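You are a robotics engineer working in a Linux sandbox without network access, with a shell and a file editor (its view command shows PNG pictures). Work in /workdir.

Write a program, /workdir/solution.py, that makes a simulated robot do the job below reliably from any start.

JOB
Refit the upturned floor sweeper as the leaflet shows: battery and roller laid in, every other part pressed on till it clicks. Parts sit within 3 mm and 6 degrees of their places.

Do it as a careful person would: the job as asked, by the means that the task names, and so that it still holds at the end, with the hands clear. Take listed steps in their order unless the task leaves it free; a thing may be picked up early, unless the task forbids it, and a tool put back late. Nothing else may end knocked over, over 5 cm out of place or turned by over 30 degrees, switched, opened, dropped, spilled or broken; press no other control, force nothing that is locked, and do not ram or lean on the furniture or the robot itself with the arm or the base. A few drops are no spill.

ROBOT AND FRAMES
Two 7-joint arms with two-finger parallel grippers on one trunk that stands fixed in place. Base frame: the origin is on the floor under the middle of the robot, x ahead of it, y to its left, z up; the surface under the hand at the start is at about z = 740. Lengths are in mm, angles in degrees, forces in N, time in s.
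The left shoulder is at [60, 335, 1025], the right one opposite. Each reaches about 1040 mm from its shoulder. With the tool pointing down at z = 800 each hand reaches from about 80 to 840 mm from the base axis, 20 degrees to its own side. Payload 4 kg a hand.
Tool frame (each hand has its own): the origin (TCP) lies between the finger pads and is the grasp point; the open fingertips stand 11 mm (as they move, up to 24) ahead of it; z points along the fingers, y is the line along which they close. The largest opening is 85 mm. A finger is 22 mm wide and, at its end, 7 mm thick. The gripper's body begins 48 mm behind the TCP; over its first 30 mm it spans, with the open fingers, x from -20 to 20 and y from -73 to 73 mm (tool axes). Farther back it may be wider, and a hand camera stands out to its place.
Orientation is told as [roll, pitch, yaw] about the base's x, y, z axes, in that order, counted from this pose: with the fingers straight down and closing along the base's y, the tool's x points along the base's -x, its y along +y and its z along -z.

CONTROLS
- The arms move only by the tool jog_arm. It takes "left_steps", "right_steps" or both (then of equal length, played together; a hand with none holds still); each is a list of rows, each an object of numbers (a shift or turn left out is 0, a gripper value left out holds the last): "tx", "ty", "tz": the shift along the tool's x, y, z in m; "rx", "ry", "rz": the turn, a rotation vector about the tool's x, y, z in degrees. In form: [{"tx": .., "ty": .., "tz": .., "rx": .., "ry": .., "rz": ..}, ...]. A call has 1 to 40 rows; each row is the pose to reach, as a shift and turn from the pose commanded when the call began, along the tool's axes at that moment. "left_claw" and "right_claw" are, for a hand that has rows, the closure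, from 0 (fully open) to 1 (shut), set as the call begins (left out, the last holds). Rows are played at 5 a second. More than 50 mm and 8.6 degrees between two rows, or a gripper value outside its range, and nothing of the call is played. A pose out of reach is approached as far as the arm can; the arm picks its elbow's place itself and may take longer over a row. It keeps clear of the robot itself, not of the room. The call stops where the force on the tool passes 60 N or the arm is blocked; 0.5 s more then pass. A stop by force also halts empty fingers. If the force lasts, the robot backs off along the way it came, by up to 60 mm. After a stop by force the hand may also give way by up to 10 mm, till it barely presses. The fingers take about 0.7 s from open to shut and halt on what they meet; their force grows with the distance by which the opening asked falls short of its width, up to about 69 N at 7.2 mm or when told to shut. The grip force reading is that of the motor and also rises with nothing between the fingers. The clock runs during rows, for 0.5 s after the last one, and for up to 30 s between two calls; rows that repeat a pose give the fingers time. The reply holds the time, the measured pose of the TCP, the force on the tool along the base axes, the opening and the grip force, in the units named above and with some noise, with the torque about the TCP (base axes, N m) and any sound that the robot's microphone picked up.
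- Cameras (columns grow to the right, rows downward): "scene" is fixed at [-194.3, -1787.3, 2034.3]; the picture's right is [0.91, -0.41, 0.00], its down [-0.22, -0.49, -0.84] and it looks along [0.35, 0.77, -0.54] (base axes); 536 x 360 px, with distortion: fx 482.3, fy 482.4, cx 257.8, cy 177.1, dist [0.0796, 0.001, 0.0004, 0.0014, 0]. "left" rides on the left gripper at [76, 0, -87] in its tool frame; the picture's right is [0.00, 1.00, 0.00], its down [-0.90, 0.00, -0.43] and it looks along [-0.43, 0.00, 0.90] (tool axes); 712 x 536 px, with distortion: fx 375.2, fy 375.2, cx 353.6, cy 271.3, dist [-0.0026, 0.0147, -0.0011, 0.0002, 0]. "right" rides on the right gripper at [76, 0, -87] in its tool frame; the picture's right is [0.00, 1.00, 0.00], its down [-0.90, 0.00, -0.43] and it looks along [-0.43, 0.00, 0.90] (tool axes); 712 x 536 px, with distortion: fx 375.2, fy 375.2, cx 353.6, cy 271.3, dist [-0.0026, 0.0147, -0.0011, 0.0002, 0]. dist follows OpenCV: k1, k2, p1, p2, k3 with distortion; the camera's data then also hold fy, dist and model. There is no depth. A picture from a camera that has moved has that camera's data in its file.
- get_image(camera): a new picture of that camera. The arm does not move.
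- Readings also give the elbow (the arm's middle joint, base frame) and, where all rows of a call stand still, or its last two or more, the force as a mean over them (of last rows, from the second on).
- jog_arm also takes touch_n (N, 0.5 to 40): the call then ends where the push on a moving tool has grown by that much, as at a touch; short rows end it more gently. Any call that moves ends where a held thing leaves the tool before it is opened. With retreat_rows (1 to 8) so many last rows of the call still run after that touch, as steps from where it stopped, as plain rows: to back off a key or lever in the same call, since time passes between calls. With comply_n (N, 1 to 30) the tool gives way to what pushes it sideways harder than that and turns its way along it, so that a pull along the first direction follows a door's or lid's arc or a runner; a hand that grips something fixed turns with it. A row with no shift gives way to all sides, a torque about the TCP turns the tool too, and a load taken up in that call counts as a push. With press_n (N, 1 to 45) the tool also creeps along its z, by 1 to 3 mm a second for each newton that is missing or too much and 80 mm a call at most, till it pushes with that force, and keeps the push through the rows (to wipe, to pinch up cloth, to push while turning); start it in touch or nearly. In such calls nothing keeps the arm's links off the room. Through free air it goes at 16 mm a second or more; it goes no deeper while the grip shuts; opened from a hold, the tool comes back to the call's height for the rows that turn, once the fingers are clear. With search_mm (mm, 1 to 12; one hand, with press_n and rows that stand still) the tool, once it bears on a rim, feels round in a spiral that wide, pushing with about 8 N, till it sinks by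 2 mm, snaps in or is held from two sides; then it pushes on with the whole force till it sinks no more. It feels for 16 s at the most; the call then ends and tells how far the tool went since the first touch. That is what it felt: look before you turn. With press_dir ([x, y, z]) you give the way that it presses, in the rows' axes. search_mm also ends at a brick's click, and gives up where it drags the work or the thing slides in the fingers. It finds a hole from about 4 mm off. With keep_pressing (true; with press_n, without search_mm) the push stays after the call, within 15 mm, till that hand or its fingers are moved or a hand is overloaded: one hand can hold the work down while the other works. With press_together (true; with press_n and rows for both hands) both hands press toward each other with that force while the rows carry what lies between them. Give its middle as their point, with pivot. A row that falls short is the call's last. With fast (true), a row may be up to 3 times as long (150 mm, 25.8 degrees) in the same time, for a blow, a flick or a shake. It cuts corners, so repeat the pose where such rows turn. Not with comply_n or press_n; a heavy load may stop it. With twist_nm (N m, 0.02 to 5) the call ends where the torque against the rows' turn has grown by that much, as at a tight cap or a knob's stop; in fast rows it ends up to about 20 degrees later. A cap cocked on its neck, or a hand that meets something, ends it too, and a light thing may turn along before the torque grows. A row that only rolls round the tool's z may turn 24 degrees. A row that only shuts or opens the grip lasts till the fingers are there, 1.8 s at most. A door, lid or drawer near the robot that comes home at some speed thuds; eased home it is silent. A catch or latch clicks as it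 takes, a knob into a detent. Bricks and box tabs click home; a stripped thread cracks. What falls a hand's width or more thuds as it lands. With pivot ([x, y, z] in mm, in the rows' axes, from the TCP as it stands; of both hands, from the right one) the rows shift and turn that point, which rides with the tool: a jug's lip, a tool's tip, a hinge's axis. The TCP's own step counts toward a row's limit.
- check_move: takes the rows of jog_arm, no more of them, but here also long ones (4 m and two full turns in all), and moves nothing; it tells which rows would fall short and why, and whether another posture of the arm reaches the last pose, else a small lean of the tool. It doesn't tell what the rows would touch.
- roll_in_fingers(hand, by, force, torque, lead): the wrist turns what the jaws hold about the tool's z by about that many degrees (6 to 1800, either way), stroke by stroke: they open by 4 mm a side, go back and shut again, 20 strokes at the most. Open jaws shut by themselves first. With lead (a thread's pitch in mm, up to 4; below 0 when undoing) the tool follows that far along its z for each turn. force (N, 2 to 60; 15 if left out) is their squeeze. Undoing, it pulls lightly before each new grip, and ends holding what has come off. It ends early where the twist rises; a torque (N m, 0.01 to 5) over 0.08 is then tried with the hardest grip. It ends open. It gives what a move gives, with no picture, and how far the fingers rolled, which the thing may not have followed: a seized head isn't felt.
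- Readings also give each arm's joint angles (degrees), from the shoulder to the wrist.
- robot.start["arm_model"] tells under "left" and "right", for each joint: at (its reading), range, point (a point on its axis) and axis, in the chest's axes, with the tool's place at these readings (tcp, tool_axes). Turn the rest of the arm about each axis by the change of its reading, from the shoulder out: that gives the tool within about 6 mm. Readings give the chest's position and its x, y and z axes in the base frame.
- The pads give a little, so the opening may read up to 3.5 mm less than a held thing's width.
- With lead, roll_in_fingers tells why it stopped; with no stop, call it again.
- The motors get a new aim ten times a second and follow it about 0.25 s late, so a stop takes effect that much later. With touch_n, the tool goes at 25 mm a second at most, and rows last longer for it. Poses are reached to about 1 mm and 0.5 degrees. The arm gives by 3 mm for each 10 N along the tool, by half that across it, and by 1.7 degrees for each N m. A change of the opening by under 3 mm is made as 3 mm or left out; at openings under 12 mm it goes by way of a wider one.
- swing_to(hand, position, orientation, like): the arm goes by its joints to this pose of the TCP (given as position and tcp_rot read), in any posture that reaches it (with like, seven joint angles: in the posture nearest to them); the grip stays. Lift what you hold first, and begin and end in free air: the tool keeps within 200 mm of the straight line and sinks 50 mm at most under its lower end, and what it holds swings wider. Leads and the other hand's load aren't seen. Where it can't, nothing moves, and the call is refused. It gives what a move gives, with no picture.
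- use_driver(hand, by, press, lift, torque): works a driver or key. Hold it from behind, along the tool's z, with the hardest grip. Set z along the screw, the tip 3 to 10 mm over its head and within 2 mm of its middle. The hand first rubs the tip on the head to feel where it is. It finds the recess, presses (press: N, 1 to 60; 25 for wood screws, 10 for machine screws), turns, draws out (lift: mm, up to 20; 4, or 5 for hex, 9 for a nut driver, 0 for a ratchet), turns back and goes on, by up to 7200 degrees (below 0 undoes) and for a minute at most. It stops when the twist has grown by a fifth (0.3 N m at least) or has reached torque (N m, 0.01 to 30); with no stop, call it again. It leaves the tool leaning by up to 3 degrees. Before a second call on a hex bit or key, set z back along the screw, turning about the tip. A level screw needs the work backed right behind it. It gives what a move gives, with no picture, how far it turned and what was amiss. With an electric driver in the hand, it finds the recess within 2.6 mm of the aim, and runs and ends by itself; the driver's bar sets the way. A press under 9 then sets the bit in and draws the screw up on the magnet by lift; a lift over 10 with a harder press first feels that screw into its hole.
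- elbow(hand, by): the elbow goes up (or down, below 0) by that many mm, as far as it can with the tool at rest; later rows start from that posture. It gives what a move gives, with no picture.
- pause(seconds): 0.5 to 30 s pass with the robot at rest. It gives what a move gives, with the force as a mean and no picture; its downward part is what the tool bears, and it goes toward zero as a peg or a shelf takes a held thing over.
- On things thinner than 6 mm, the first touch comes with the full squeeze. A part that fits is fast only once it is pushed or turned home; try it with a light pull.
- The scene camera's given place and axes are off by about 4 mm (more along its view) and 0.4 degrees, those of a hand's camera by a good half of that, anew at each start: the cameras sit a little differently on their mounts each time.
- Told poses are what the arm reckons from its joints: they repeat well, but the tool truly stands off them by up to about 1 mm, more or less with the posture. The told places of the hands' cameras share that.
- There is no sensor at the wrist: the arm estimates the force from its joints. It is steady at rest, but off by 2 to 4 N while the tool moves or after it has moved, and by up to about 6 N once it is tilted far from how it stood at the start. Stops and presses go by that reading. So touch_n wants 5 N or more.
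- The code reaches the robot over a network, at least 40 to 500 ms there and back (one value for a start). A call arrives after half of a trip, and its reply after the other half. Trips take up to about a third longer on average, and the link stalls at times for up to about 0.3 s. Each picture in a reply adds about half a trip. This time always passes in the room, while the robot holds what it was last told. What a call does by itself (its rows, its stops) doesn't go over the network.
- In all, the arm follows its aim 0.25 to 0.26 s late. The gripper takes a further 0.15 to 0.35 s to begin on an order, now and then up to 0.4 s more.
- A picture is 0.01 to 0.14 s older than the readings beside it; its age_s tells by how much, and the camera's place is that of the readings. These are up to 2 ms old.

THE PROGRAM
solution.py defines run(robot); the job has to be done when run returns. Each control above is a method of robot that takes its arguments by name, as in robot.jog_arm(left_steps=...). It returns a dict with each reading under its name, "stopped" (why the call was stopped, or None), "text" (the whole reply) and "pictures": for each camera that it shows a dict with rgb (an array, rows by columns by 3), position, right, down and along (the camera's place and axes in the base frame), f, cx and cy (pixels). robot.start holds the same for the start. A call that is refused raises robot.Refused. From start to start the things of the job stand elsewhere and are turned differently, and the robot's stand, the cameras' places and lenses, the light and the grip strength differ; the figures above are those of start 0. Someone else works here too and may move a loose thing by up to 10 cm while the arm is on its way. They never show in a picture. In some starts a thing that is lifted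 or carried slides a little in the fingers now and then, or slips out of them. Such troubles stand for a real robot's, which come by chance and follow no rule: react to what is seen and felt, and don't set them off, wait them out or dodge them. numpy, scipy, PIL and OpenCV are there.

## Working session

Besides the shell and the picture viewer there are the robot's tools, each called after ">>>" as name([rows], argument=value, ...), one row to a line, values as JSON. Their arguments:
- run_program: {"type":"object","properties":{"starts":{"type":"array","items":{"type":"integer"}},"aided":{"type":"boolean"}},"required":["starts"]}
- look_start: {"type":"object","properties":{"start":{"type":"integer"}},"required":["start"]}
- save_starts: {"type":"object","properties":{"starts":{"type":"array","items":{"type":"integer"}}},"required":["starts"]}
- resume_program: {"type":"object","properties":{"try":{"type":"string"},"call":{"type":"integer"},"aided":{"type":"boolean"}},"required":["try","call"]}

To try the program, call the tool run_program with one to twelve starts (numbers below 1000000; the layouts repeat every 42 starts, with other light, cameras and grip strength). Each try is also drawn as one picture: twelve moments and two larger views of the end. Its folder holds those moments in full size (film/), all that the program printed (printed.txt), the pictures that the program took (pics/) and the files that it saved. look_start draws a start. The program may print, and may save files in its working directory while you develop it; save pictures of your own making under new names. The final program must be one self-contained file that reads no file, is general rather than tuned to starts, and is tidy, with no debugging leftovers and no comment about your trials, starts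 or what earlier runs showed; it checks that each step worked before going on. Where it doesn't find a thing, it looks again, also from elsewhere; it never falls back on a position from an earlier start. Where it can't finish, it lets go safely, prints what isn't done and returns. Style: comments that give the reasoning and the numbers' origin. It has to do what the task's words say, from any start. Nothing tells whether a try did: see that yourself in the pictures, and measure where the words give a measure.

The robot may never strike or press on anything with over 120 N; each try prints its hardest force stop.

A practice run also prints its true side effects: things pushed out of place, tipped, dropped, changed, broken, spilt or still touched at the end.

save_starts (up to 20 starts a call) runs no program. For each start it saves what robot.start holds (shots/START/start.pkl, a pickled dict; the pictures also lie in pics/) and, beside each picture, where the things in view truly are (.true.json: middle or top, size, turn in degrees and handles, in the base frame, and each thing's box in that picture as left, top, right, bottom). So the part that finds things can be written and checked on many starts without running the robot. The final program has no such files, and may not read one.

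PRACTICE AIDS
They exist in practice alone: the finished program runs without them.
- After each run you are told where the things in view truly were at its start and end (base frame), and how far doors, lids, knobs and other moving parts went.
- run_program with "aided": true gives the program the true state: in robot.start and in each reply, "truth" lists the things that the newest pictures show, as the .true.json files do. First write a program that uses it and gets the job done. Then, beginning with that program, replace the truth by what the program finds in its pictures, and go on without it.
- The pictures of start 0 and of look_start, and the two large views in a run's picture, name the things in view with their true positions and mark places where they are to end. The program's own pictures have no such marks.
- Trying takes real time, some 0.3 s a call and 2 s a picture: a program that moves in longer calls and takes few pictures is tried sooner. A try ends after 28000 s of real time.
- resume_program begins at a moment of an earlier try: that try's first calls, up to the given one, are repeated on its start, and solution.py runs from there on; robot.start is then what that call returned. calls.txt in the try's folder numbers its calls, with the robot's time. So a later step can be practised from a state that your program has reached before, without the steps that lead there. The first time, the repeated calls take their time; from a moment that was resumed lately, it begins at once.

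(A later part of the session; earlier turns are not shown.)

```bash
cd /workdir && cat src/p0_head.py src/p1_geom.py src/p2_models.py
```

```text
"""Refit the upturned floor sweeper in the leaflet's order: battery, cover, roller, guard, drives, castor, brushes.

The hand cameras survey the table, and each thing is found by fitting a measured model to the
edges in their pictures. A part is measured again close up, picked (and set down turned, if no
grip suits both ends of its way), lined up over its seat while the other hand's camera watches,
and lowered in by touch. All but the battery and the roller are then pressed with the fingertips
till they are heard to click. Each step is checked: a part that has been moved, has slipped or
sits askew is looked for again and started over.

Lengths are in mm and angles in degrees; poses are 4 x 4 matrices, in the base frame unless told otherwise.
"""
import functools
import itertools
import re
from contextlib import suppress
from dataclasses import dataclass, field

import cv2
import numpy as np
from scipy.linalg import block_diag
from scipy.spatial import ConvexHull
from scipy.spatial.transform import Rotation
# ----------------------------------------------------------------------------
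# Geometry. Lengths are in mm, angles in degrees, poses are 4 x 4 matrices.
# ----------------------------------------------------------------------------
X, Y, Z = np.eye(3)
DOWN = np.diag([-1.0, 1.0, -1.0, 1.0])  # the tool at roll = pitch = yaw = 0
RANDOM = np.random.default_rng(0)


def unit(v):
    v = np.asarray(v, float)
    return v / np.maximum(np.linalg.norm(v, axis=-1, keepdims=True), 1e-12)


def pose(position=(0, 0, 0), rotation=np.eye(3)):
    T = np.eye(4)
    T[:3, :3], T[:3, 3] = rotation, position
    return T


def shift(x=0.0, y=0.0, z=0.0):
    return pose((x, y, z))


def turn(axis, degrees):
    return pose(rotation=cv2.Rodrigues(unit(axis) * np.radians(degrees))[0])


def inv(T):
    return pose(-T[:3, :3].T @ T[:3, 3], T[:3, :3].T)


def apply(T, points):
    return points @ T[:3, :3].T + T[:3, 3]


def nudged(T, step):
    """T moved by step[:3] and turned about its own origin by step[3:] (radians)."""
    return pose(T[:3, 3] + step[:3], cv2.Rodrigues(np.array(step[3:], float))[0] @ T[:3, :3])


def offset(A, B):
    """The step that takes A to B, in the form that nudged() takes."""
    return np.r_[B[:3, 3] - A[:3, 3], Rotation.from_matrix(B[:3, :3] @ A[:3, :3].T).as_rotvec()]


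def apart(A, B):
    """Distance and angle between two poses."""
    step = offset(A, B)
    return np.linalg.norm(step[:3]), np.degrees(np.linalg.norm(step[3:]))


def angle(a, b):
    return np.degrees(np.arccos(np.clip(unit(a) @ unit(b), -1, 1)))


def heading(v):
    return np.degrees(np.arctan2(v[1], v[0]))


def wrap(degrees):
    return (degrees + 180) % 360 - 180


def swing(a, b):
    """The shortest turn that takes direction a to direction b."""
    axis = np.cross(a, b)
    if np.linalg.norm(axis) < 1e-9:
        axis = np.cross(a, X if abs(unit(a)[0]) < 0.9 else Y)
    return turn(axis, angle(a, b))


def box(x, y, z, foot=0.0, head=0.0):
    """Corners of a box. x and y are half sizes or ranges; foot and head are its chamfers."""
    (x0, x1), (y0, y1) = ((-v, v) if np.isscalar(v) else v for v in (x, y))
    levels = ((z[0], foot), (z[0] + foot, 0), (z[1] - head, 0), (z[1], head))
    return np.array([(a, b, h) for h, c in levels for a in (x0 + c, x1 - c) for b in (y0 + c, y1 - c)])


def lathe(profile, sides=32):
    """Corners of a body turned about z from (radius, height) pairs."""
    a = np.arange(sides) * 2 * np.pi / sides
    return np.array([(r * np.cos(t), r * np.sin(t), h) for r, h in profile for t in a])


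def circle(x, y, radius):
    return lathe([(radius, 0)], int(np.clip(2.5 * radius, 16, 180))) + (x, y, 0)


def rectangle(x, y, half_x, half_y):
    return np.array([(x + a * half_x, y + b * half_y, 0) for a, b in ((-1, -1), (1, -1), (1, 1), (-1, 1))])


def along_edge(a, b, spacing):
    n = max(1, round(np.linalg.norm(b - a) / spacing))
    return a + (b - a) * ((np.arange(n) + 0.5) / n)[:, None], (b - a) / n


class Solid:
    """A union of convex pieces, each given by its corners."""

    def __init__(self, pieces):
        self.hulls = [ConvexHull(corners) for corners in pieces]
        planes = [np.unique(h.equations.round(5), axis=0) for h in self.hulls]
        self.first = np.cumsum([0] + [len(p) for p in planes[:-1]])
        self.normals, self.offsets = np.vstack(planes)[:, :3], np.vstack(planes)[:, 3]
        self.corners = np.vstack([h.points[h.vertices] for h in self.hulls])

    def piece_distances(self, points):
        return np.maximum.reduceat(points @ self.normals.T + self.offsets, self.first, axis=1)

    def distance(self, points):
        """Signed distance; off a corner it errs on the near side."""
        return self.piece_distances(points).min(1)

    def hides(self, points, eye, grow=-0.2):
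        """Which of the points' sight lines to the eye pass through the solid."""
        near = points @ self.normals.T + (self.offsets - grow)
        far = self.normals @ eye + (self.offsets - grow)
        cut = near / np.where(near == far, 1e-9, near - far)
        enter = np.where(near > 0, np.where(far > 0, 2.0, cut), 0.0)
        leave = np.where((near <= 0) & (far > 0), cut, 1.0)
        return (np.maximum.reduceat(enter, self.first, axis=1)
                < np.minimum.reduceat(leave, self.first, axis=1)).any(1)


class Model(Solid):
    """A solid with coloured pieces and the edges that a camera can see on it.

    Twins are the turns that leave its shape as it is. Lines are closed outlines drawn on its top.
    A peg is the length under its origin that can stand in a hole.
    """

    def __init__(self, pieces, twins, lines=(), peg=0.0, spacing=3.0, edges=True):
        super().__init__([corners for _, corners in pieces])
        self.twins, self.peg = twins, peg
        self.colours = sorted({colour for colour, _ in pieces if colour})
        self.middle = apply(np.mean(twins, 0), (self.corners.min(0) + self.corners.max(0)) / 2)
        self.radius = np.linalg.norm(self.corners - self.middle, axis=1).max()
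        samples, patches = [], []
        for index, ((colour, _), hull) in enumerate(zip(pieces, self.hulls)):
            normals = hull.equations[:, :3]
            for face, corners in enumerate(hull.simplices):
                for k, other in enumerate(hull.neighbors[face]):
                    if edges and other > face and normals[face] @ normals[other] < 0.9999:
                        points, step = along_edge(*hull.points[np.delete(corners, k)], spacing)
                        samples += [(p, step, normals[face], normals[other], index) for p in points]
            triangles = hull.points[hull.simplices]
            area = np.linalg.norm(np.cross(*(triangles[:, 1:] - triangles[:, :1]).swapaxes(0, 1)), axis=1) / 2
            for face in RANDOM.choice(len(area), int(area.sum() / spacing ** 2 / 2) + 1, p=area / area.sum()):
                patches.append((RANDOM.dirichlet([1, 1, 1]) @ triangles[face], normals[face], colour))
        for line in lines:
            for a, b in zip(line, np.roll(line, -1, 0)):
                points, step = along_edge(a, b, spacing)
                samples += [(p, step, Z, Z, -1) for p in points]
        points, steps, side_a, side_b, owner = map(np.array, zip(*samples))
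        # A bend of over 50 degrees shows as a line; a gentler one only as an outline.
        sharp = (np.einsum("ij,ij->i", side_a, side_b) < 0.64) | (owner < 0)
        # No edge shows where it is buried in another piece or where a face runs on flush past it.
        buried, flush = True, False
        for a, b in ((side_a, side_b), (side_b, side_a)):
            onward = unit(b - a * np.einsum("ij,ij->i", a, b)[:, None])
            buried &= self.distance(points - 0.3 * onward + 0.3 * a) < 0
            flush |= ((self.distance(points + 0.6 * onward - 0.1 * a) < 0)
                      & (self.distance(points + 0.6 * onward + 0.1 * a) > 0) & sharp)
        keep = (owner < 0) | ~(buried | flush)
        self.points, self.steps, self.sharp = points[keep], steps[keep], sharp[keep]
        self.side_a, self.side_b = side_a[keep], side_b[keep]
        points, normals, colours = map(np.array, zip(*patches))
        keep = (self.distance(points + 0.3 * normals) > 0.1) & (colours != "")
        self.patches, self.patch_normals, self.patch_colours = points[keep], normals[keep], colours[keep]

    def seen_edges(self, eye):
        """Indices of the edge samples that show from the eye (in the model's frame)."""
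        sight = eye - self.points
        a, b = (np.einsum("ij,ij->i", side, sight) > 0 for side in (self.side_a, self.side_b))
        index = np.flatnonzero((a != b) | (a & self.sharp))
        return index[~self.hides(self.points[index], eye)]

    def seen_patches(self, eye):
        sight = unit(eye - self.patches)
        index = np.flatnonzero(np.einsum("ij,ij->i", self.patch_normals, sight) > 0.3)
        return index[~self.hides(self.patches[index], eye)]


# ----------------------------------------------------------------------------
# The things of the job, as measured in close pictures from several sides.
# ----------------------------------------------------------------------------
def rounded_slab(x, half_y, z, radius):
    """Corners of a slab that spans the range x, with its upright edges rounded."""
    arc = np.radians(np.arange(0, 91, 30))
    return np.array([(end + sx * radius * (np.cos(a) - 1), sy * (half_y + radius * (np.sin(a) - 1)), h)
                     for end, sx in zip(x, (-1, 1)) for sy in (-1, 1) for a in arc for h in z])


def stem(radius, length):
    return lathe([(radius, 0), (radius, 3 - length), (radius - 1.4, -length)], 16)


def tuft(k):
    """The two pieces of a side brush's k-th arm, which rises by 7 degrees."""
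    T = turn(Z, 90 + 120 * k) @ shift(z=5.5) @ turn(Y, 83)
    return [("teal", apply(T, lathe([(2, 11), (2, 25.5)], 12))),
            ("", apply(T, lathe([(1.3, 25.5), (4, 46)], 12) * (0.5, 1, 1)))]


def wedge(ridge):
    return np.array([(x, y, z) for x in (-210, 210) for y, z in ((-99, 0), (96, 0), (ridge, 262))])


def turns(count, axis=Z):
    return [turn(axis, 360 * k / count) for k in range(count)]


ALONG_X = turn(Y, 90)
AXLE = shift(z=33) @ ALONG_X

BATTERY = Model([("blue", box(36, 19, (0, 26), 2.5)), ("white", box(15, 4, (26, 35.5)))], turns(2))
COVER = Model([("grey", box(36, 19, (-6, 0), 2.0)), ("grey", box(43, 25, (0, 3), 0.8, 0.8)),
               ("grey", box(19, 5.7, (2, 12.8), head=0.8))], turns(2), peg=6)
ROLLER = Model([("orange", apply(ALONG_X, lathe([(16.7, -69), (16.7, 69)], 24))),
                ("grey", box((69, 79), 14, (-8, 8))), ("grey", box((-79, -69), 14, (-8, 8)))],
               [a @ b for a in turns(2) for b in turns(2, X)])
GUARD = Model([("teal", apply(T, corners)) for T in turns(2) for corners in (
    box(71, (18.5, 28.5), (0, 9)),
    np.vstack([rounded_slab((75, 85), 28.5, (0, 9), 4), box((71, 75), 28.5, (0, 9))]),
    stem(3, 7) + (55, 24.5, 0))], turns(2), peg=7)
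DRIVE = Model([("grey", box(21, 43, (0, 35), 3.0)),
               ("grey", apply(AXLE, lathe([(26, -9.5), (28, -7.5), (28, 7.5), (26, 9.5)]))),
               ("grey", apply(AXLE, lathe([(18.5, -10), (18.5, 10)])))], turns(2))
CASTOR = Model([("grey", lathe([(17, 0), (17, 11.5)])),
                ("white", lathe([(13 * np.cos(a), 11 + 13 * np.sin(a)) for a in np.radians([0, 18, 36, 54, 71, 88])], 20)),
                ("grey", stem(4, 14))], turns(24), [circle(0, 0, 13.1) + 11.5 * Z], peg=14, spacing=2.0)
BRUSH = Model([("teal", lathe([(12.7, 0), (12.7, 12)])), ("grey", stem(4, 10))] + tuft(0) + tuft(1) + tuft(2),
              turns(3), peg=10, spacing=2.0)

# The sweeper's frame lies in the middle of its upturned floor, with y toward the castor.
SWEEPER_RADIUS, SWEEPER_HEIGHT = 150.0, 70.0
TROUGH = np.array([(sx * x, -14 + sx * y, 0) for sx in (1, -1)
                   for x, y in ((70.5, -20), (70.5, -14.5), (79.5, -14.5), (79.5, 14.5), (70.5, 14.5), (70.5, 20))])
WELLS = [(rectangle(0, 60, 36.5, 19.5), 42), (rectangle(0, -14, 79.5, 14.5), 16), (rectangle(0, -14, 70.5, 20), 29),
         (rectangle(113, 0, 21.5, 43.5), 35), (rectangle(-113, 0, 21.5, 43.5), 35)]  # outline, depth


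class Sweeper(Model):
    hollows = Solid([np.vstack([outline + 3 * Z, outline - depth * Z]) for outline, depth in WELLS])

    def hides(self, points, eye, grow=-0.2):
        """What lies in a well shows through its mouth."""
        mouth = points + (eye - points) * (points[:, 2:] / (points[:, 2:] - eye[2])).clip(0)
        shows = (self.hollows.distance(points) < 1) & (self.hollows.distance(mouth) < 0.3)
        return super().hides(points, eye, grow) & ~shows


SWEEPER = Sweeper(
    [("white", lathe([(SWEEPER_RADIUS, 0), (SWEEPER_RADIUS, -SWEEPER_HEIGHT)], 48))], turns(1),
    [circle(0, 0, SWEEPER_RADIUS), circle(0, 121, 4.5), rectangle(0, 60, 36.5, 19.5), TROUGH,
     rectangle(0, -92, 52, 27.5), circle(55, 10.5, 3.5), circle(-55, -38.5, 3.5)]
    + [line for s in (-1, 1) for line in (
        rectangle(113 * s, 0, 21.5, 43.5), rectangle(42 * s, 120, 9, 6), rectangle(122 * s, 66, 4, 7),
        circle(90 * s, 88, 11), circle(90 * s, 88, 7.5), circle(90 * s, 88, 4.5),
        circle(60 * s, 45, 3), circle(122 * s, -60, 3), circle(85 * s, -100, 3))],
    spacing=4.0, edges=False)
BOARD = Model([("wood", rounded_slab((-100, 100), 145, (0, 18), 10))], turns(2), spacing=8.0)
LEAFLET = Model([("white", wedge(44))], turns(1), spacing=8.0)  # a page that leans back on a leg
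TABLE = 740.0


# ----------------------------------------------------------------------------
# The hand, in the tool's frame, measured with the other hand's camera.
# ----------------------------------------------------------------------------
OPENING = 85.0


def fingertip(width):
    """How far the fingertips stand ahead of the TCP.

    The fingers swing on 57.5 mm links, which gives the stated 11 mm (open) to 24 mm (shut).
    """
    return np.sqrt(57.5 ** 2 - (width / 2 - 5.5) ** 2) - 33.0


def finger_pieces(width):
    w, tip = width / 2, fingertip(width)
    knuckle = np.array([(58 + 6 * w / 42.5, -64 - 23 * w / 42.5)])  # the outer link's upper end

    def link(half_x, ends, thick):
        return np.array([(x, y + dy, z + dz) for x in (-half_x, half_x) for y, z in ends
                         for dy in (-thick, thick) for dz in (-thick, thick)])

    one = [box(11, (w, w + 7), (tip - 38, tip)),
           box(8, (w + 7, w + 13), (tip - 38, tip - 6)),
           link(14, [(w + 7, tip - 45), (w + 23, tip - 50)], 7),
           link(14, [(w + 23, tip - 50), knuckle[0]], 7),
           link(19, [(w + 8, tip - 47), (13, -80)], 6)]
    return [corners * (1, side, 1) for side in (1, -1) for corners in one]


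HAND_PIECES = [np.vstack([box(20, 22, (-100, -48)), box(20, 42, (-100, -80))]),  # palm
               lathe([(39, -100), (39, -240)], 12),                              # gripper body and wrist
               box((-57, -33), 19, (-125, -82)),                                 # box on its back
               np.vstack([box((62, 97), 15, (-118, -84)), box((35, 40), 8, (-130, -115))]),  # hand camera
               box((35, 80), 48, (-176, -134)),                                  # the wrist's own camera
               lathe([(52, -240), (52, -355)], 12)]


@functools.cache
def hand_solid(width, pieces=len(HAND_PIECES)):
    return Solid(finger_pieces(width) + HAND_PIECES[:pieces])
```

```bash
cd /workdir && cat src/p3_vision.py
```

```text
# ----------------------------------------------------------------------------
# Pictures, and fitting a model's edges to them.
# ----------------------------------------------------------------------------
# Shades of each colour, measured on the things under varied light and glare: the means, then
# the spreads, of log(red / green), log(blue / green) and log(brightness / white).
SHADES = {
    "blue": [(-0.14, 0.17, -0.22, 0.08, 0.06, 0.20), (-0.46, 0.34, -0.50, 0.10, 0.05, 0.25)],
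    "teal": [(-0.46, -0.01, -0.30, 0.15, 0.03, 0.20), (-0.42, -0.07, -0.65, 0.15, 0.06, 0.30)],
    "orange": [(0.40, -0.67, -0.40, 0.05, 0.11, 0.14), (0.51, -0.87, -0.70, 0.06, 0.10, 0.25)],
    "grey": [(0.00, 0.00, -0.70, 0.025, 0.025, 0.32), (0.07, -0.09, -1.30, 0.06, 0.07, 0.40)],
    "white": [(0.00, 0.00, 0.00, 0.025, 0.025, 0.10), (0.01, -0.01, -0.15, 0.03, 0.03, 0.14)],
    "wood": [(0.11, -0.19, -0.11, 0.025, 0.04, 0.12), (0.16, -0.30, -0.45, 0.035, 0.06, 0.30)],
    "mat": [(-0.08, -0.10, -0.52, 0.025, 0.028, 0.16), (-0.08, -0.14, -1.00, 0.05, 0.05, 0.45)],
}
COLOURS = list(SHADES)


def colour_chances(rgb, white):
    """For each pixel, the chance of each of COLOURS."""
    rgb = rgb / white + 0.02
    features = np.log([rgb[..., 0] / rgb[..., 1], rgb[..., 2] / rgb[..., 1], rgb.mean(-1)])
    likely = [sum((1 + sum(((f - m) / s) ** 2 for f, m, s in zip(features, shade[:3], shade[3:])) / 6) ** -4.5
                  / float(np.prod(shade[3:])) for shade in shades) for shades in SHADES.values()]  # Student's t
    return np.stack(likely, -1) / (sum(likely) + 0.1)[..., None]


def slopes_of(rgb):
    """Slopes of brightness and two colour differences, and the brightness to judge them by."""
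    mix = np.float32([[0.33, 0.34, 0.33], [1.1, -1.1, 0], [0.45, 0.45, -0.9]])
    image = cv2.transform(cv2.GaussianBlur(rgb, (0, 0), 0.8), mix)
    return (np.dstack([cv2.Sobel(image, cv2.CV_32F, *d, scale=0.125) for d in ((1, 0), (0, 1))]),
            cv2.GaussianBlur(image[..., 0], (0, 0), 2.0).clip(0, 0.9) + 0.1)


def packed(image, kind):
    """An image of values up to 1 as whole numbers, which take less memory."""
    return (image * np.iinfo(kind).max).round().astype(kind)


def sample(image, pixels):
    """The values of a packed image at the pixels."""
    grid = pixels.reshape(len(pixels), -1, 2).astype(np.float32)
    values = cv2.remap(image, grid, None, cv2.INTER_LINEAR, borderMode=cv2.BORDER_REPLICATE)
    return values.reshape(pixels.shape[:-1] + image.shape[2:]) / np.float32(np.iinfo(image.dtype).max)


def told_pose(picture):
    axes = np.array([picture["right"], picture["down"], picture["along"]]).T
    return pose(picture["position"], Rotation.from_matrix(axes).as_matrix())


class Camera:
    """What is learnt about one hand camera: its place on the hand and its colour cast."""

    def __init__(self, picture, tool):
        # Its told place and the tool's reading differ steadily by about 1 mm. The hand is
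        # steered by the reading, so pictures are placed by it too, through the stated mount.
        self.bias = shift(*apply(tool, np.array([75.8, 0, -87])) - picture["position"])
        self.mount = inv(tool) @ self.bias @ told_pose(picture)
        self.error = np.eye(4)
        self.accord = np.eye(4)  # moves its pictures of the whole table to agree with the other hand's
        self.white = np.ones(3, np.float32)

    def balance(self, views, floor=None):
        """Take the sweeper's floor for white: at the given points, or else the brightest broad area."""
        for view in views:
            view.plan = None
        if floor is None:
            pixels, band = np.vstack([view.rgb[::6, ::6].reshape(-1, 3) for view in views]) / np.float32(255), [93, 98]
        else:
            pixels, band = np.vstack([sample(view.rgb, view.pixels(floor))[view.sees(floor)] for view in views]), [50, 85]
        if len(pixels):
            low, high = np.percentile(pixels.min(1), band)
            self.white = np.median(pixels[(pixels.min(1) >= low) & (pixels.min(1) <= high)], axis=0)


class View:
    """One picture, with the pose of the hand that took it and what blocks its sight."""

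    def __init__(self, picture, camera, width):
        self.camera, self.told = camera, camera.bias @ told_pose(picture)
        self.tool = self.told @ inv(camera.mount)
        self.focal = np.array([picture["f"], picture.get("fy", picture["f"])])
        self.centre = np.array([picture["cx"], picture["cy"]])
        self.lens = np.array(picture.get("dist", np.zeros(5)), float)
        self.hands = [(hand_solid(round(width), 1), self.tool)]
        self.rgb = np.ascontiguousarray(picture["rgb"], np.uint8)
        self.size = np.array(self.rgb.shape[1::-1])
        slopes, brightness = slopes_of(self.rgb / np.float32(255))
        self.slopes, self.brightness = packed(slopes, np.int16), packed(brightness, np.uint8)
        # Most of a picture is plain, so the median slope measures the grain.
        self.grain = float(np.median(np.linalg.norm(slopes[::3, ::3, :3], axis=2)))
        self.plan = None  # its features as seen from straight above, once they are needed

    @property
    def frame(self):
        return self.told @ self.camera.error

    def move(self, T):
        """Correct the picture's place."""
        self.told, self.tool = T @ self.told, T @ self.tool
        self.hands[0] = self.hands[0][0], self.tool

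    def project(self, points):
        """Pixels of points given in the camera's frame."""
        x, y = (points[:, :2] / np.maximum(points[:, 2:], 1.0)).clip(-1.5, 1.5).T
        k1, k2, p1, p2, k3 = self.lens
        r = x * x + y * y
        bulge = 1 + r * (k1 + r * (k2 + r * k3))
        return np.c_[x * bulge + 2 * p1 * x * y + p2 * (r + 2 * x * x),
                     y * bulge + 2 * p2 * x * y + p1 * (r + 2 * y * y)] * self.focal + self.centre

    def pixels(self, points):
        return self.project(apply(inv(self.frame), points))

    def sees(self, points, blockers=()):
        """Which points lie in the picture with no finger or other thing before them."""
        pixels, eye = self.pixels(points), self.frame[:3, 3]
        seen = ((pixels > 4) & (pixels < self.size - 5)).all(1) & ((points - eye) @ self.frame[:3, 2] > 20)
        for solid, T, grow in [(*hand, 1.5) for hand in self.hands] + [(*b, 0.5) for b in blockers]:
            back = inv(T)
            seen[seen] = ~solid.hides(apply(back, points[seen]), apply(back, eye), grow)
        return seen


class Outline:
    """The edge samples of a model that one view shows, and where the picture has them."""

    def __init__(self, model, T, view, blockers):
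        index = model.seen_edges(apply(inv(T), view.frame[:3, 3]))
        index = index[view.sees(apply(T, model.points[index]), blockers)]
        self.view, self.index = view, index
        self.points, self.steps = model.points[index], model.steps[index]

    def match(self, T, reach):
        """Look across each sample, up to `reach` pixels, for an edge that runs its way."""
        view = self.view
        local = inv(view.frame) @ T
        middle = view.project(apply(local, self.points))
        along = view.project(apply(local, self.points + self.steps)) - middle
        self.length = np.minimum(np.linalg.norm(along, axis=1), 8.0)
        along = unit(along)
        self.across = along[:, ::-1] * (1, -1)
        stride = 0.5 if reach < 4 else 1.0
        offsets = np.arange(-np.ceil(reach) - stride, np.ceil(reach) + 1.5 * stride, stride)
        line = middle[:, None] + offsets[:, None] * self.across[:, None]
        slopes = sum(sample(view.slopes, line + k * 0.3 * (self.length[:, None] * along)[:, None])
                     for k in (-1, 0, 1)) / 3
        over, lengthwise = (np.linalg.norm(slopes[..., :3] * d[:, None, :1] + slopes[..., 3:] * d[:, None, 1:], axis=2)
                            for d in (self.across, along))
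        contrast = (over - lengthwise - 1.2 * view.grain).clip(0)[:, 1:-1] / sample(view.brightness, line)[:, 1:-1]
        peak = (over[:, 1:-1] > over[:, :-2]) & (over[:, 1:-1] >= over[:, 2:])
        strength = peak * contrast / (contrast + 0.012)
        best = (strength * np.exp(-(offsets[1:-1] / reach) ** 2)).argmax(1)
        rows = np.arange(len(best))
        before, at, after = (over[rows, best + k] for k in range(3))
        self.gap = offsets[best + 1] + stride * (0.5 * (before - after) / (before - 2 * at + after - 1e-9)).clip(-1, 1)
        self.strength = strength[rows, best]
        self.found = middle + self.gap[:, None] * self.across

    def equations(self, T, scale):
        """Residuals, their weights, and their slopes by the model's and the camera's pose."""
        frame = self.view.frame
        world = apply(T, self.points)
        local = apply(inv(frame), world)
        residual = np.einsum("ij,ij->i", self.found - self.view.project(local), self.across)
        slope = np.c_[self.across, -np.einsum("ij,ij->i", self.across, local[:, :2] / local[:, 2:])]
        slope *= self.view.focal[0] / local[:, 2:]
        in_world = slope @ frame[:3, :3].T
        # Neighbouring samples err alike: 25 px of edge count as one measurement good to 0.4 px.
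        weight = self.strength ** 2 * self.length / 25 / 0.4 ** 2 / (1 + (residual / scale) ** 2) ** 2
        return (residual, weight, np.c_[in_world, np.cross(world - T[:3, 3], in_world)],
                -np.c_[slope, np.cross(local, slope)])


def outlines(model, T, views, blockers):
    return [o for o in (Outline(model, T, view, blockers) for view in views) if len(o.index) > 3]


def stiffness(*sigmas):
    """A prior's weights from its spreads in x, y, z (mm) and about them (degrees)."""
    return np.diag(1 / (np.array(sigmas, float) * np.r_[1, 1, 1, np.radians([1, 1, 1])]) ** 2)


FLAT = stiffness(10, 10, 0.1, 0.05, 0.05, 10)  # for a thing that lies flat on the ground
ROUGH, FINE = (9, 7, 5, 4, 3, 2.5, 2), (3, 2.5, 2, 2)  # search reaches in px, round by round


def fit(model, T, views, prior, reaches=ROUGH, blockers=()):
    """Move the model from T onto the views' edges; the prior holds it back."""
    anchor = T
    for count, reach in enumerate(reaches):
        if count % 2 == 0:
            seen = outlines(model, T, views, blockers)
        for outline in seen:
            outline.match(T, reach)
        for _ in range(2):
            H, g = prior.copy(), prior @ offset(T, anchor)
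            for outline in seen:
                residual, weight, J, _ = outline.equations(T, 0.6 * reach)
                H += J.T @ (J * weight[:, None])
                g += J.T @ (residual * weight)
            T = nudged(T, np.linalg.solve(H, g))
    return T


def edge_support(model, T, views, blockers=()):
    """The share of the visible edge length that the pictures confirm, and that length in px."""
    confirmed = total = 0.0
    for outline in outlines(model, T, views, blockers):
        outline.match(T, 2.5)
        confirmed += outline.length @ (outline.strength * np.exp(-0.5 * (outline.gap / 1.1) ** 2))
        total += outline.length.sum()
    return confirmed / (total + 20), total


def colour_support(model, T, views, blockers=()):
    """How well the model's visible surface has its own colours in the pictures, from 0 to 1."""
    chances = [0.0]
    for view in views:
        index = model.seen_patches(apply(inv(T), view.frame[:3, 3]))[::3]
        index = index[view.sees(apply(T, model.patches[index]), blockers)]
        if len(index):
            seen = colour_chances(sample(view.rgb, view.pixels(apply(T, model.patches[index]))), view.camera.white)
            chances += [row[COLOURS.index(colour)] for row, colour in zip(seen, model.patch_colours[index])]
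    return np.mean(chances)


def calibrate(model, T, views, prior):
    """Fit a model's pose and a camera's error on its mount together, from that camera's views."""
    camera, anchor = views[0].camera, T
    prior = block_diag(prior, stiffness(2.5, 2.5, 2.5, 0.3, 0.3, 0.3))  # the stated size of that error
    for reach in ROUGH + FINE:
        seen = outlines(model, T, views, ())
        for outline in seen:
            outline.match(T, reach)
        for _ in range(2):
            H, g = prior.copy(), prior @ np.r_[offset(T, anchor), offset(camera.error, np.eye(4))]
            for outline in seen:
                residual, weight, *slopes = outline.equations(T, 0.6 * reach)
                J = np.hstack(slopes)
                H += J.T @ (J * weight[:, None])
                g += J.T @ (residual * weight)
            steps = np.linalg.solve(H, g)
            T, camera.error = nudged(T, steps[:6]), camera.error @ nudged(np.eye(4), steps[6:])
    return T
```

```bash
cd /workdir && cat src/p4_search.py
```

```text
# ----------------------------------------------------------------------------
# The table's relief, and the search for a thing on it in any pose.
# ----------------------------------------------------------------------------
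def disk(radius):
    return cv2.getStructuringElement(cv2.MORPH_ELLIPSE, (2 * radius + 1,) * 2)


class Terrain:
    """The height of the table and of the given things on it, on a 1 mm grid."""

    CORNER, SHAPE = np.array([100, -900]), (1100, 1800)

    def __init__(self, things=()):
        self.height = np.full(self.SHAPE, TABLE, np.float32)
        self.grown = {}
        for model, T in sorted(things, key=lambda thing: thing[0] is not SWEEPER):
            for hull in model.hulls:
                self.add(ConvexHull(apply(T, hull.points[hull.vertices])))
            if model is LEAFLET:  # it would topple at a touch, so it counts as standing more upright too
                self.add(ConvexHull(apply(T, wedge(0))))
            for outline, depth in WELLS if model is SWEEPER else ():
                corners = 16 * (apply(T, outline)[:, :2] - self.CORNER)[:, ::-1]
                cv2.fillPoly(self.height, [corners.round().astype(np.int32)], T[2, 3] - depth, shift=4)

    def add(self, hull):
        low = (hull.min_bound[:2] - self.CORNER).astype(int).clip(0, self.SHAPE)
        high = (hull.max_bound[:2] - self.CORNER + 2).astype(int).clip(0, self.SHAPE)
        if (high <= low).any():
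            return
        x, y = np.ogrid[low[0]:high[0], low[1]:high[1]]
        inside = np.zeros(high - low, np.uint8)
        outline = cv2.convexHull((16 * (hull.points[:, :2] - self.CORNER - low))[:, ::-1].round().astype(np.int32))
        cv2.fillConvexPoly(inside, outline, 1, shift=4)
        top = np.full(high - low, hull.max_bound[2])
        for a, b, c, d in np.unique(hull.equations[hull.equations[:, 2] > 0.1].round(4), axis=0):
            top = np.minimum(top, -(a * (x + self.CORNER[0]) + b * (y + self.CORNER[1]) + d) / c)
        patch = self.height[low[0]:high[0], low[1]:high[1]]
        np.maximum(patch, top, out=patch, where=inside > 0)

    def under(self, points, radius=0):
        """The greatest height within the radius of each point; the least, for a radius below 0."""
        if radius not in self.grown:
            self.grown[radius] = (cv2.dilate if radius > 0 else cv2.erode)(self.height, disk(abs(radius)))
        x, y = ((points[..., k] - (self.CORNER[k] - 0.5)).astype(int).clip(0, self.SHAPE[k] - 1) for k in (0, 1))
        return self.grown[radius][x, y]


SPREAD, PIXELS = 1.4, 420  # a plan view reaches 54 degrees from straight down, at 2.5 mm a pixel from 380 mm


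def resized(image, count):
    return cv2.resize(np.float32(image), (count, count), interpolation=cv2.INTER_AREA if count < len(image) else cv2.INTER_LINEAR)


def plan_view(view, colours, blockers):
    """A picture's features as a camera in its place would see them looking straight down.

    The channels are a weight and, times that, the edges' strength as a vector at twice
    their direction's angle, and the chances of the colours. What shows a blocker has no weight.
    """
    slants = ((np.arange(140) + 0.5) / 70 - 1) * SPREAD
    rays = np.dstack([*np.meshgrid(slants, slants, indexing="ij"), -np.ones((140, 140))])
    points = view.frame[:3, 3] + (view.frame[2, 3] - TABLE) * rays.reshape(-1, 3)
    if view.plan is None:
        rgb = sample(view.rgb, resized(view.pixels(points).reshape(140, 140, 2), 2 * PIXELS))
        slopes, brightness = slopes_of(rgb)
        doubled = -sum((slopes[..., 3 + k] + 1j * slopes[..., k]) ** 2 for k in range(3))
        contrast = (np.sqrt(abs(doubled)) - 1.5 * view.grain).clip(0) / brightness
        edges = doubled / (abs(doubled) + 1e-12) * contrast / (contrast + 0.02)
        view.plan = packed(np.dstack([resized(edges.real, PIXELS), resized(edges.imag, PIXELS),
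                                      colour_chances(resized(rgb, PIXELS), view.camera.white)]), np.int8)
    seen = cv2.erode(view.sees(points, blockers).reshape(140, 140).astype(np.uint8), disk(1))
    weight = resized(seen / (rays ** 2).sum(2) ** 2, PIXELS)[..., None]  # slanting sights count less
    return np.dstack([weight, view.plan[..., [0, 1] + [2 + COLOURS.index(colour) for colour in colours]] * (weight / 127)])


class Evidence:
    """The mean of what several pictures show at each point of a box over the table: edges and some colours.

    Where a surface really is, the pictures agree; above and below it they blur each other.
    """

    STEP = np.float32([3, 3, 6])

    def __init__(self, views, colours, low, high, blockers=()):
        self.views, self.low = views, np.float32(low)
        self.shape = ((np.array(high) - low) / self.STEP).astype(int) + 1
        self.means = np.zeros((self.shape[2], *self.shape[:2], 3 + len(colours)), np.float32)  # as plan_view's channels
        for view in views:
            plan, eye = plan_view(view, colours, blockers), view.frame[:3, 3]
            for layer, z in zip(self.means, low[2] + self.STEP[2] * np.arange(self.shape[2])):
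                scale = PIXELS / 2 / SPREAD / max(eye[2] - z, 20)
                x, y = (self.low[:2] - eye[:2]) * scale + PIXELS / 2 - 0.5
                layer += cv2.warpAffine(plan, np.array([[self.STEP[1] * scale, 0, y], [0, self.STEP[0] * scale, x]]),
                                        layer.shape[1::-1], flags=cv2.INTER_LINEAR | cv2.WARP_INVERSE_MAP)
        self.means /= self.means[..., :1] + 0.2

    def patch(self):
        """The points of the table that have the first colour, and how far it stretches around each."""
        bare = self.means[round((TABLE - self.low[2]) / self.STEP[2]), ..., 3] > 0.4
        bare = cv2.morphologyEx(np.uint8(bare), cv2.MORPH_CLOSE, disk(2))
        around = cv2.distanceTransform(np.pad(bare, 1), cv2.DIST_L2, 3)[1:-1, 1:-1] * self.STEP[0]
        return np.c_[np.argwhere(bare) * self.STEP[:2] + self.low[:2], np.zeros(bare.sum())], around[bare > 0]

    def cells(self, points):
        """Where the channels of each point begin in the flattened means."""
        x, y, z = (((points[..., k] - self.low[k]) / self.STEP[k] + 0.5).astype(np.int32).clip(0, self.shape[k] - 1)
                   for k in range(3))
        return ((z * self.shape[0] + x) * self.shape[1] + y) * self.means.shape[3]


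class Template:
    """What a model in one attitude looks like from above: edges, colours, and a rim without them."""

    def __init__(self, model, attitude, ceiling):
        self.frame = attitude @ shift(*-model.middle)
        self.foot = apply(self.frame, model.corners)[:, 2].min()
        eye = 1e5 * attitude[2, :3]
        count = int(np.clip(model.radius / 2, 35, 90))

        def some(index, points):
            index = index[apply(self.frame, points[index])[:, 2] < self.foot + ceiling]
            return RANDOM.choice(index, count, replace=len(index) < count)

        edges = model.seen_edges(eye)
        steps = model.steps @ attitude[:3, :3].T
        edges = some(edges[abs(unit(steps[edges])[:, 2]) < 0.95], model.points)
        patches = some(model.seen_patches(eye), model.patches)
        rim = np.repeat(model.points[edges], 12, 0)
        rim += 6 * unit(RANDOM.normal(size=rim.shape) * (1, 1, 0)) @ attitude[:3, :3]
        rim = rim[some(np.flatnonzero(~model.hides(rim - eye / 300, eye, 4.0)), rim)]
        nearest = np.linalg.norm(rim[:, None] - model.patches[patches], axis=2).argmin(1)
        self.points = np.float32(apply(self.frame, np.vstack([model.points[edges], model.patches[patches], rim])))
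        self.turns = np.exp(-2j * np.arctan2(steps[edges, 1], steps[edges, 0])).astype(np.complex64)
        colours = np.array([3 + model.colours.index(colour) for colour in model.patch_colours[patches]])
        self.colours, self.count = np.r_[colours, colours[nearest]], count

    def poses(self, states):
        """A state is a place, a lean (a rotation vector about x and y) and a yaw."""
        lean, yaw = (np.float32(Rotation.from_rotvec(states[:, 3:] * axes).as_matrix()) for axes in (X + Y, Z))
        return lean @ yaw, np.float32(states[:, :3])

    def scores(self, states, evidence):
        if len(states) > 3000:  # in batches, to spare memory
            return np.r_[self.scores(states[:3000], evidence), self.scores(states[3000:], evidence)]
        rotations, places = self.poses(states)
        cells = evidence.cells((rotations.reshape(-1, 3) @ self.points.T).reshape(len(states), 3, -1).swapaxes(1, 2)
                               + places[:, None])
        edges = evidence.means.take(cells[:, :self.count] + 1) + 1j * evidence.means.take(cells[:, :self.count] + 2)
        colours = evidence.means.take(cells[:, self.count:] + self.colours)
        return (2 * (edges @ self.turns * np.exp(-2j * states[:, 5])).real + colours @ np.repeat([1.0, -0.6], self.count)) / self.count


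def guesses(model, attitude, evidence, terrain, lean):
    """Likely poses of a model near one attitude, bred from random ones: (score, pose) pairs."""
    template = Template(model, attitude, evidence.shape[2] * evidence.STEP[2] - 10)
    count = 20000
    states = RANDOM.normal(size=(count, 6)) * (0, 0, 3, lean, lean, 0)
    states[:, 5] = RANDOM.uniform(-np.pi, np.pi, count)
    # Each first guess lays one of the model's patches on a spot that stands out in the model's main colour.
    chance = evidence.means[..., np.bincount(template.colours).argmax()].max(0).astype(float)
    chance = (chance - cv2.blur(chance, (int(model.radius) + 10,) * 2)).clip(0.01) ** 3
    spots = np.transpose(np.unravel_index(RANDOM.choice(chance.size, count, p=chance.ravel() / chance.sum()), chance.shape))
    spots = evidence.low[:2] + spots * evidence.STEP[:2]
    patches = template.points[template.count + RANDOM.integers(template.count, size=count)]
    states[:, :2] = spots - np.einsum("nij,nj->ni", template.poses(states)[0], patches)[:, :2]
    ground = np.where(RANDOM.random(count) < 0.5, terrain.under(states, 12), terrain.under(spots))
    in_hole = RANDOM.integers(2, size=count) * (attitude[2, 2] > 0.99)
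    states[:, 2] += ground - template.foot - model.peg * in_hole
    twist = min(8 / model.radius, 0.3)
    for size in (1.0, 0.8, 0.6, 0.4, 0.3, 0.2, None):
        scores = template.scores(states, evidence)
        order = np.argsort(-scores)[:4000]
        # Only the best of each place and yaw lives on, which keeps the guesses varied.
        niches = np.round(states[order][:, [0, 1, 5]] / (30, 30, 0.5)) @ (1, 1e2, 1e4)
        order = order[np.sort(np.unique(niches, return_index=True)[1])[:120 if size else 12]]
        states = states[order]
        if size:
            children = np.repeat(states, 24, 0)
            children += size * RANDOM.normal(size=children.shape) * (6, 6, 5, *[twist * (lean > 0)] * 2, twist)
            states = np.vstack([states, children])
    return [(score, pose(place, rotation) @ template.frame)
            for score, rotation, place in zip(scores[order], *template.poses(states))]


def attitudes(model):
    """Ways a model may lie: a cube's 26 directions up, faces first, less twins and towers."""
    ups = []
    for up in sorted(itertools.product((0, 1, -1), repeat=3), key=lambda v: np.abs(v).sum())[1:]:
        low = np.ptp(model.corners @ unit(up)) < 110
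        if low and all(angle(twin[:3, :3] @ up, other) > 20 for twin in model.twins for other in ups):
            ups.append(up)
    return [swing(up, Z) for up in ups]


def nearest_twin(model, T, goal):
    return min((T @ twin for twin in model.twins), key=lambda twin: apart(twin, goal)[1])


def alike(model, A, B, limit):
    """Whether two poses of a model are within the limit of each other, in mm and in degrees."""
    turned = np.einsum("ij,kij->k", A[:3, :3].T @ B[:3, :3], np.array(model.twins)[:, :3, :3]).max()  # 1 + 2 cos
    return np.linalg.norm((A - B)[:3, 3]) < limit and turned > 1 + 2 * np.cos(np.radians(limit))


def closest_views(views, point, blockers, count=5):
    seeing = [view for view in views if view.sees(point[None], blockers)[0]]
    return sorted(seeing, key=lambda view: np.linalg.norm(view.frame[:3, 3] - point))[:count]


def rests(model, T, terrain, slack):
    """Whether a model touches the ground without sinking into it. Its pegs may stand in holes."""
    points = apply(T, model.patches)
    sunk = (terrain.under(points, -slack) - points[:, 2]).max() - model.peg * (T[2, 2] > 0.95)
    return sunk < slack and (points[:, 2] - terrain.under(points, slack)).min() < slack


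SURE, CERTAIN = 0.5, 0.7  # true poses rate 0.55 to 0.9, wrong ones mostly under 0.45


def rating(model, T, views, blockers):
    """How well the pictures bear a pose out, from 0 to 1."""
    return 0.75 * edge_support(model, T, views, blockers)[0] + 0.25 * colour_support(model, T, views, blockers)


def merit(model, T, views, blockers):
    """Among rival poses at one place, the true one explains the most edge length."""
    share, length = edge_support(model, T, views, blockers)
    return (share - 0.5) * length


def levelled(model, T):
    """The pose set flat on the table."""
    return shift(*T[:2, 3], TABLE - model.corners[:, 2].min()) @ turn(Z, heading(T[:3, 0]))


def settled(model, T, terrain):
    """Poses that lie flat on the ground, if T is within 16 degrees of that: on the pegs' ends, or with them in holes."""
    up, middle = np.round(0.52 * T[2, :3]), apply(T, model.middle)
    if not up.any():
        return []
    T = shift(*middle) @ swing(T[:3, :3] @ up, Z) @ shift(*-middle) @ T
    points = apply(T, np.vstack([model.corners, model.patches]))
    gap = (points[:, 2] - terrain.under(points, -3)).min()
    return [shift(z=-gap - depth) @ T for depth in {0, model.peg * (up[2] > 0)}]


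def resting_fit(model, starts, views, known, terrain, tumbles):
    """The best pose at rest that fits from the starts give, as a list of no or one (rating, pose) pair.

    While it is in doubt, it is tumbled at random and fitted again: guesses hardly tell how a small thing lies.
    """
    best, most, rated, flats = None, -np.inf, 0, []
    for k in range(len(starts) + tumbles):
        if k < len(starts):
            T = starts[k]
        elif best is None or not 0.2 < rated < CERTAIN:
            break
        else:
            T = nudged(best @ shift(*model.middle), np.r_[0, 0, 0, RANDOM.normal(size=3) * 12 / model.radius]) @ shift(*-model.middle)
        T = fit(model, T, views, stiffness(10, 10, 5, 8, 8, 10), blockers=known)
        new = [flat for flat in settled(model, T, terrain) if not any(alike(model, flat, other, 3) for other in flats)]
        flats += new
        for T in [T] + [fit(model, flat, views, FLAT, blockers=known) for flat in new]:
            if rests(model, T, terrain, 4) and (worth := merit(model, T, views, known)) > most:
                best, most, rated = T, worth, rating(model, T, views, known)
    return [] if best is None else [(rated, best)]


def flat_fit(model, starts, views, known):
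    """The best flat pose that fits from the starts give, with its rating."""
    def best(starts):
        return max((fit(model, T, views, FLAT, blockers=known) for T in starts), key=lambda T: merit(model, T, views, known))

    # Front and back look alike, and the round sweeper half fits in any yaw. A fit finds the yaw from 4 degrees off.
    T = best(best(starts) @ np.array(turns(48 if model is SWEEPER else 2)))
    return rating(model, T, views, known), levelled(model, T)


def search(model, evidence, known, lean, hints=()):
    """Poses of a model that the pictures bear out, one for each place: (rating, pose), best first.

    Hints are poses to try besides the search's own guesses.
    """
    terrain = Terrain(known)
    ranked = sorted((guess for way in (attitudes(model) if lean else [np.eye(4)])
                     for guess in guesses(model, way, evidence, terrain, lean)), key=lambda guess: -guess[0])
    places = {}
    for T in [*hints, *(T for _, T in ranked)]:
        T = T if lean else levelled(model, T)
        if rests(model, T, terrain, 9):
            spot = apply(T, model.middle)
            spot = next((p for p in places if np.linalg.norm(spot - p) < max(25, 0.7 * model.radius)), tuple(spot))
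            if not any(alike(model, T, other, 12) for other in places.setdefault(spot, [])):
                places[spot].append(T)
    found = []
    for spot, rivals in list(places.items())[:10]:
        if lean:
            found += resting_fit(model, rivals[:8], closest_views(evidence.views, spot + 5 * Z, known), known, terrain, 30 * (len(found) < 2))
        else:
            found.append(flat_fit(model, rivals[:8], evidence.views, known))
        if found and found[-1][0] > CERTAIN:
            break
    return sorted(found, key=lambda pair: -pair[0])
```

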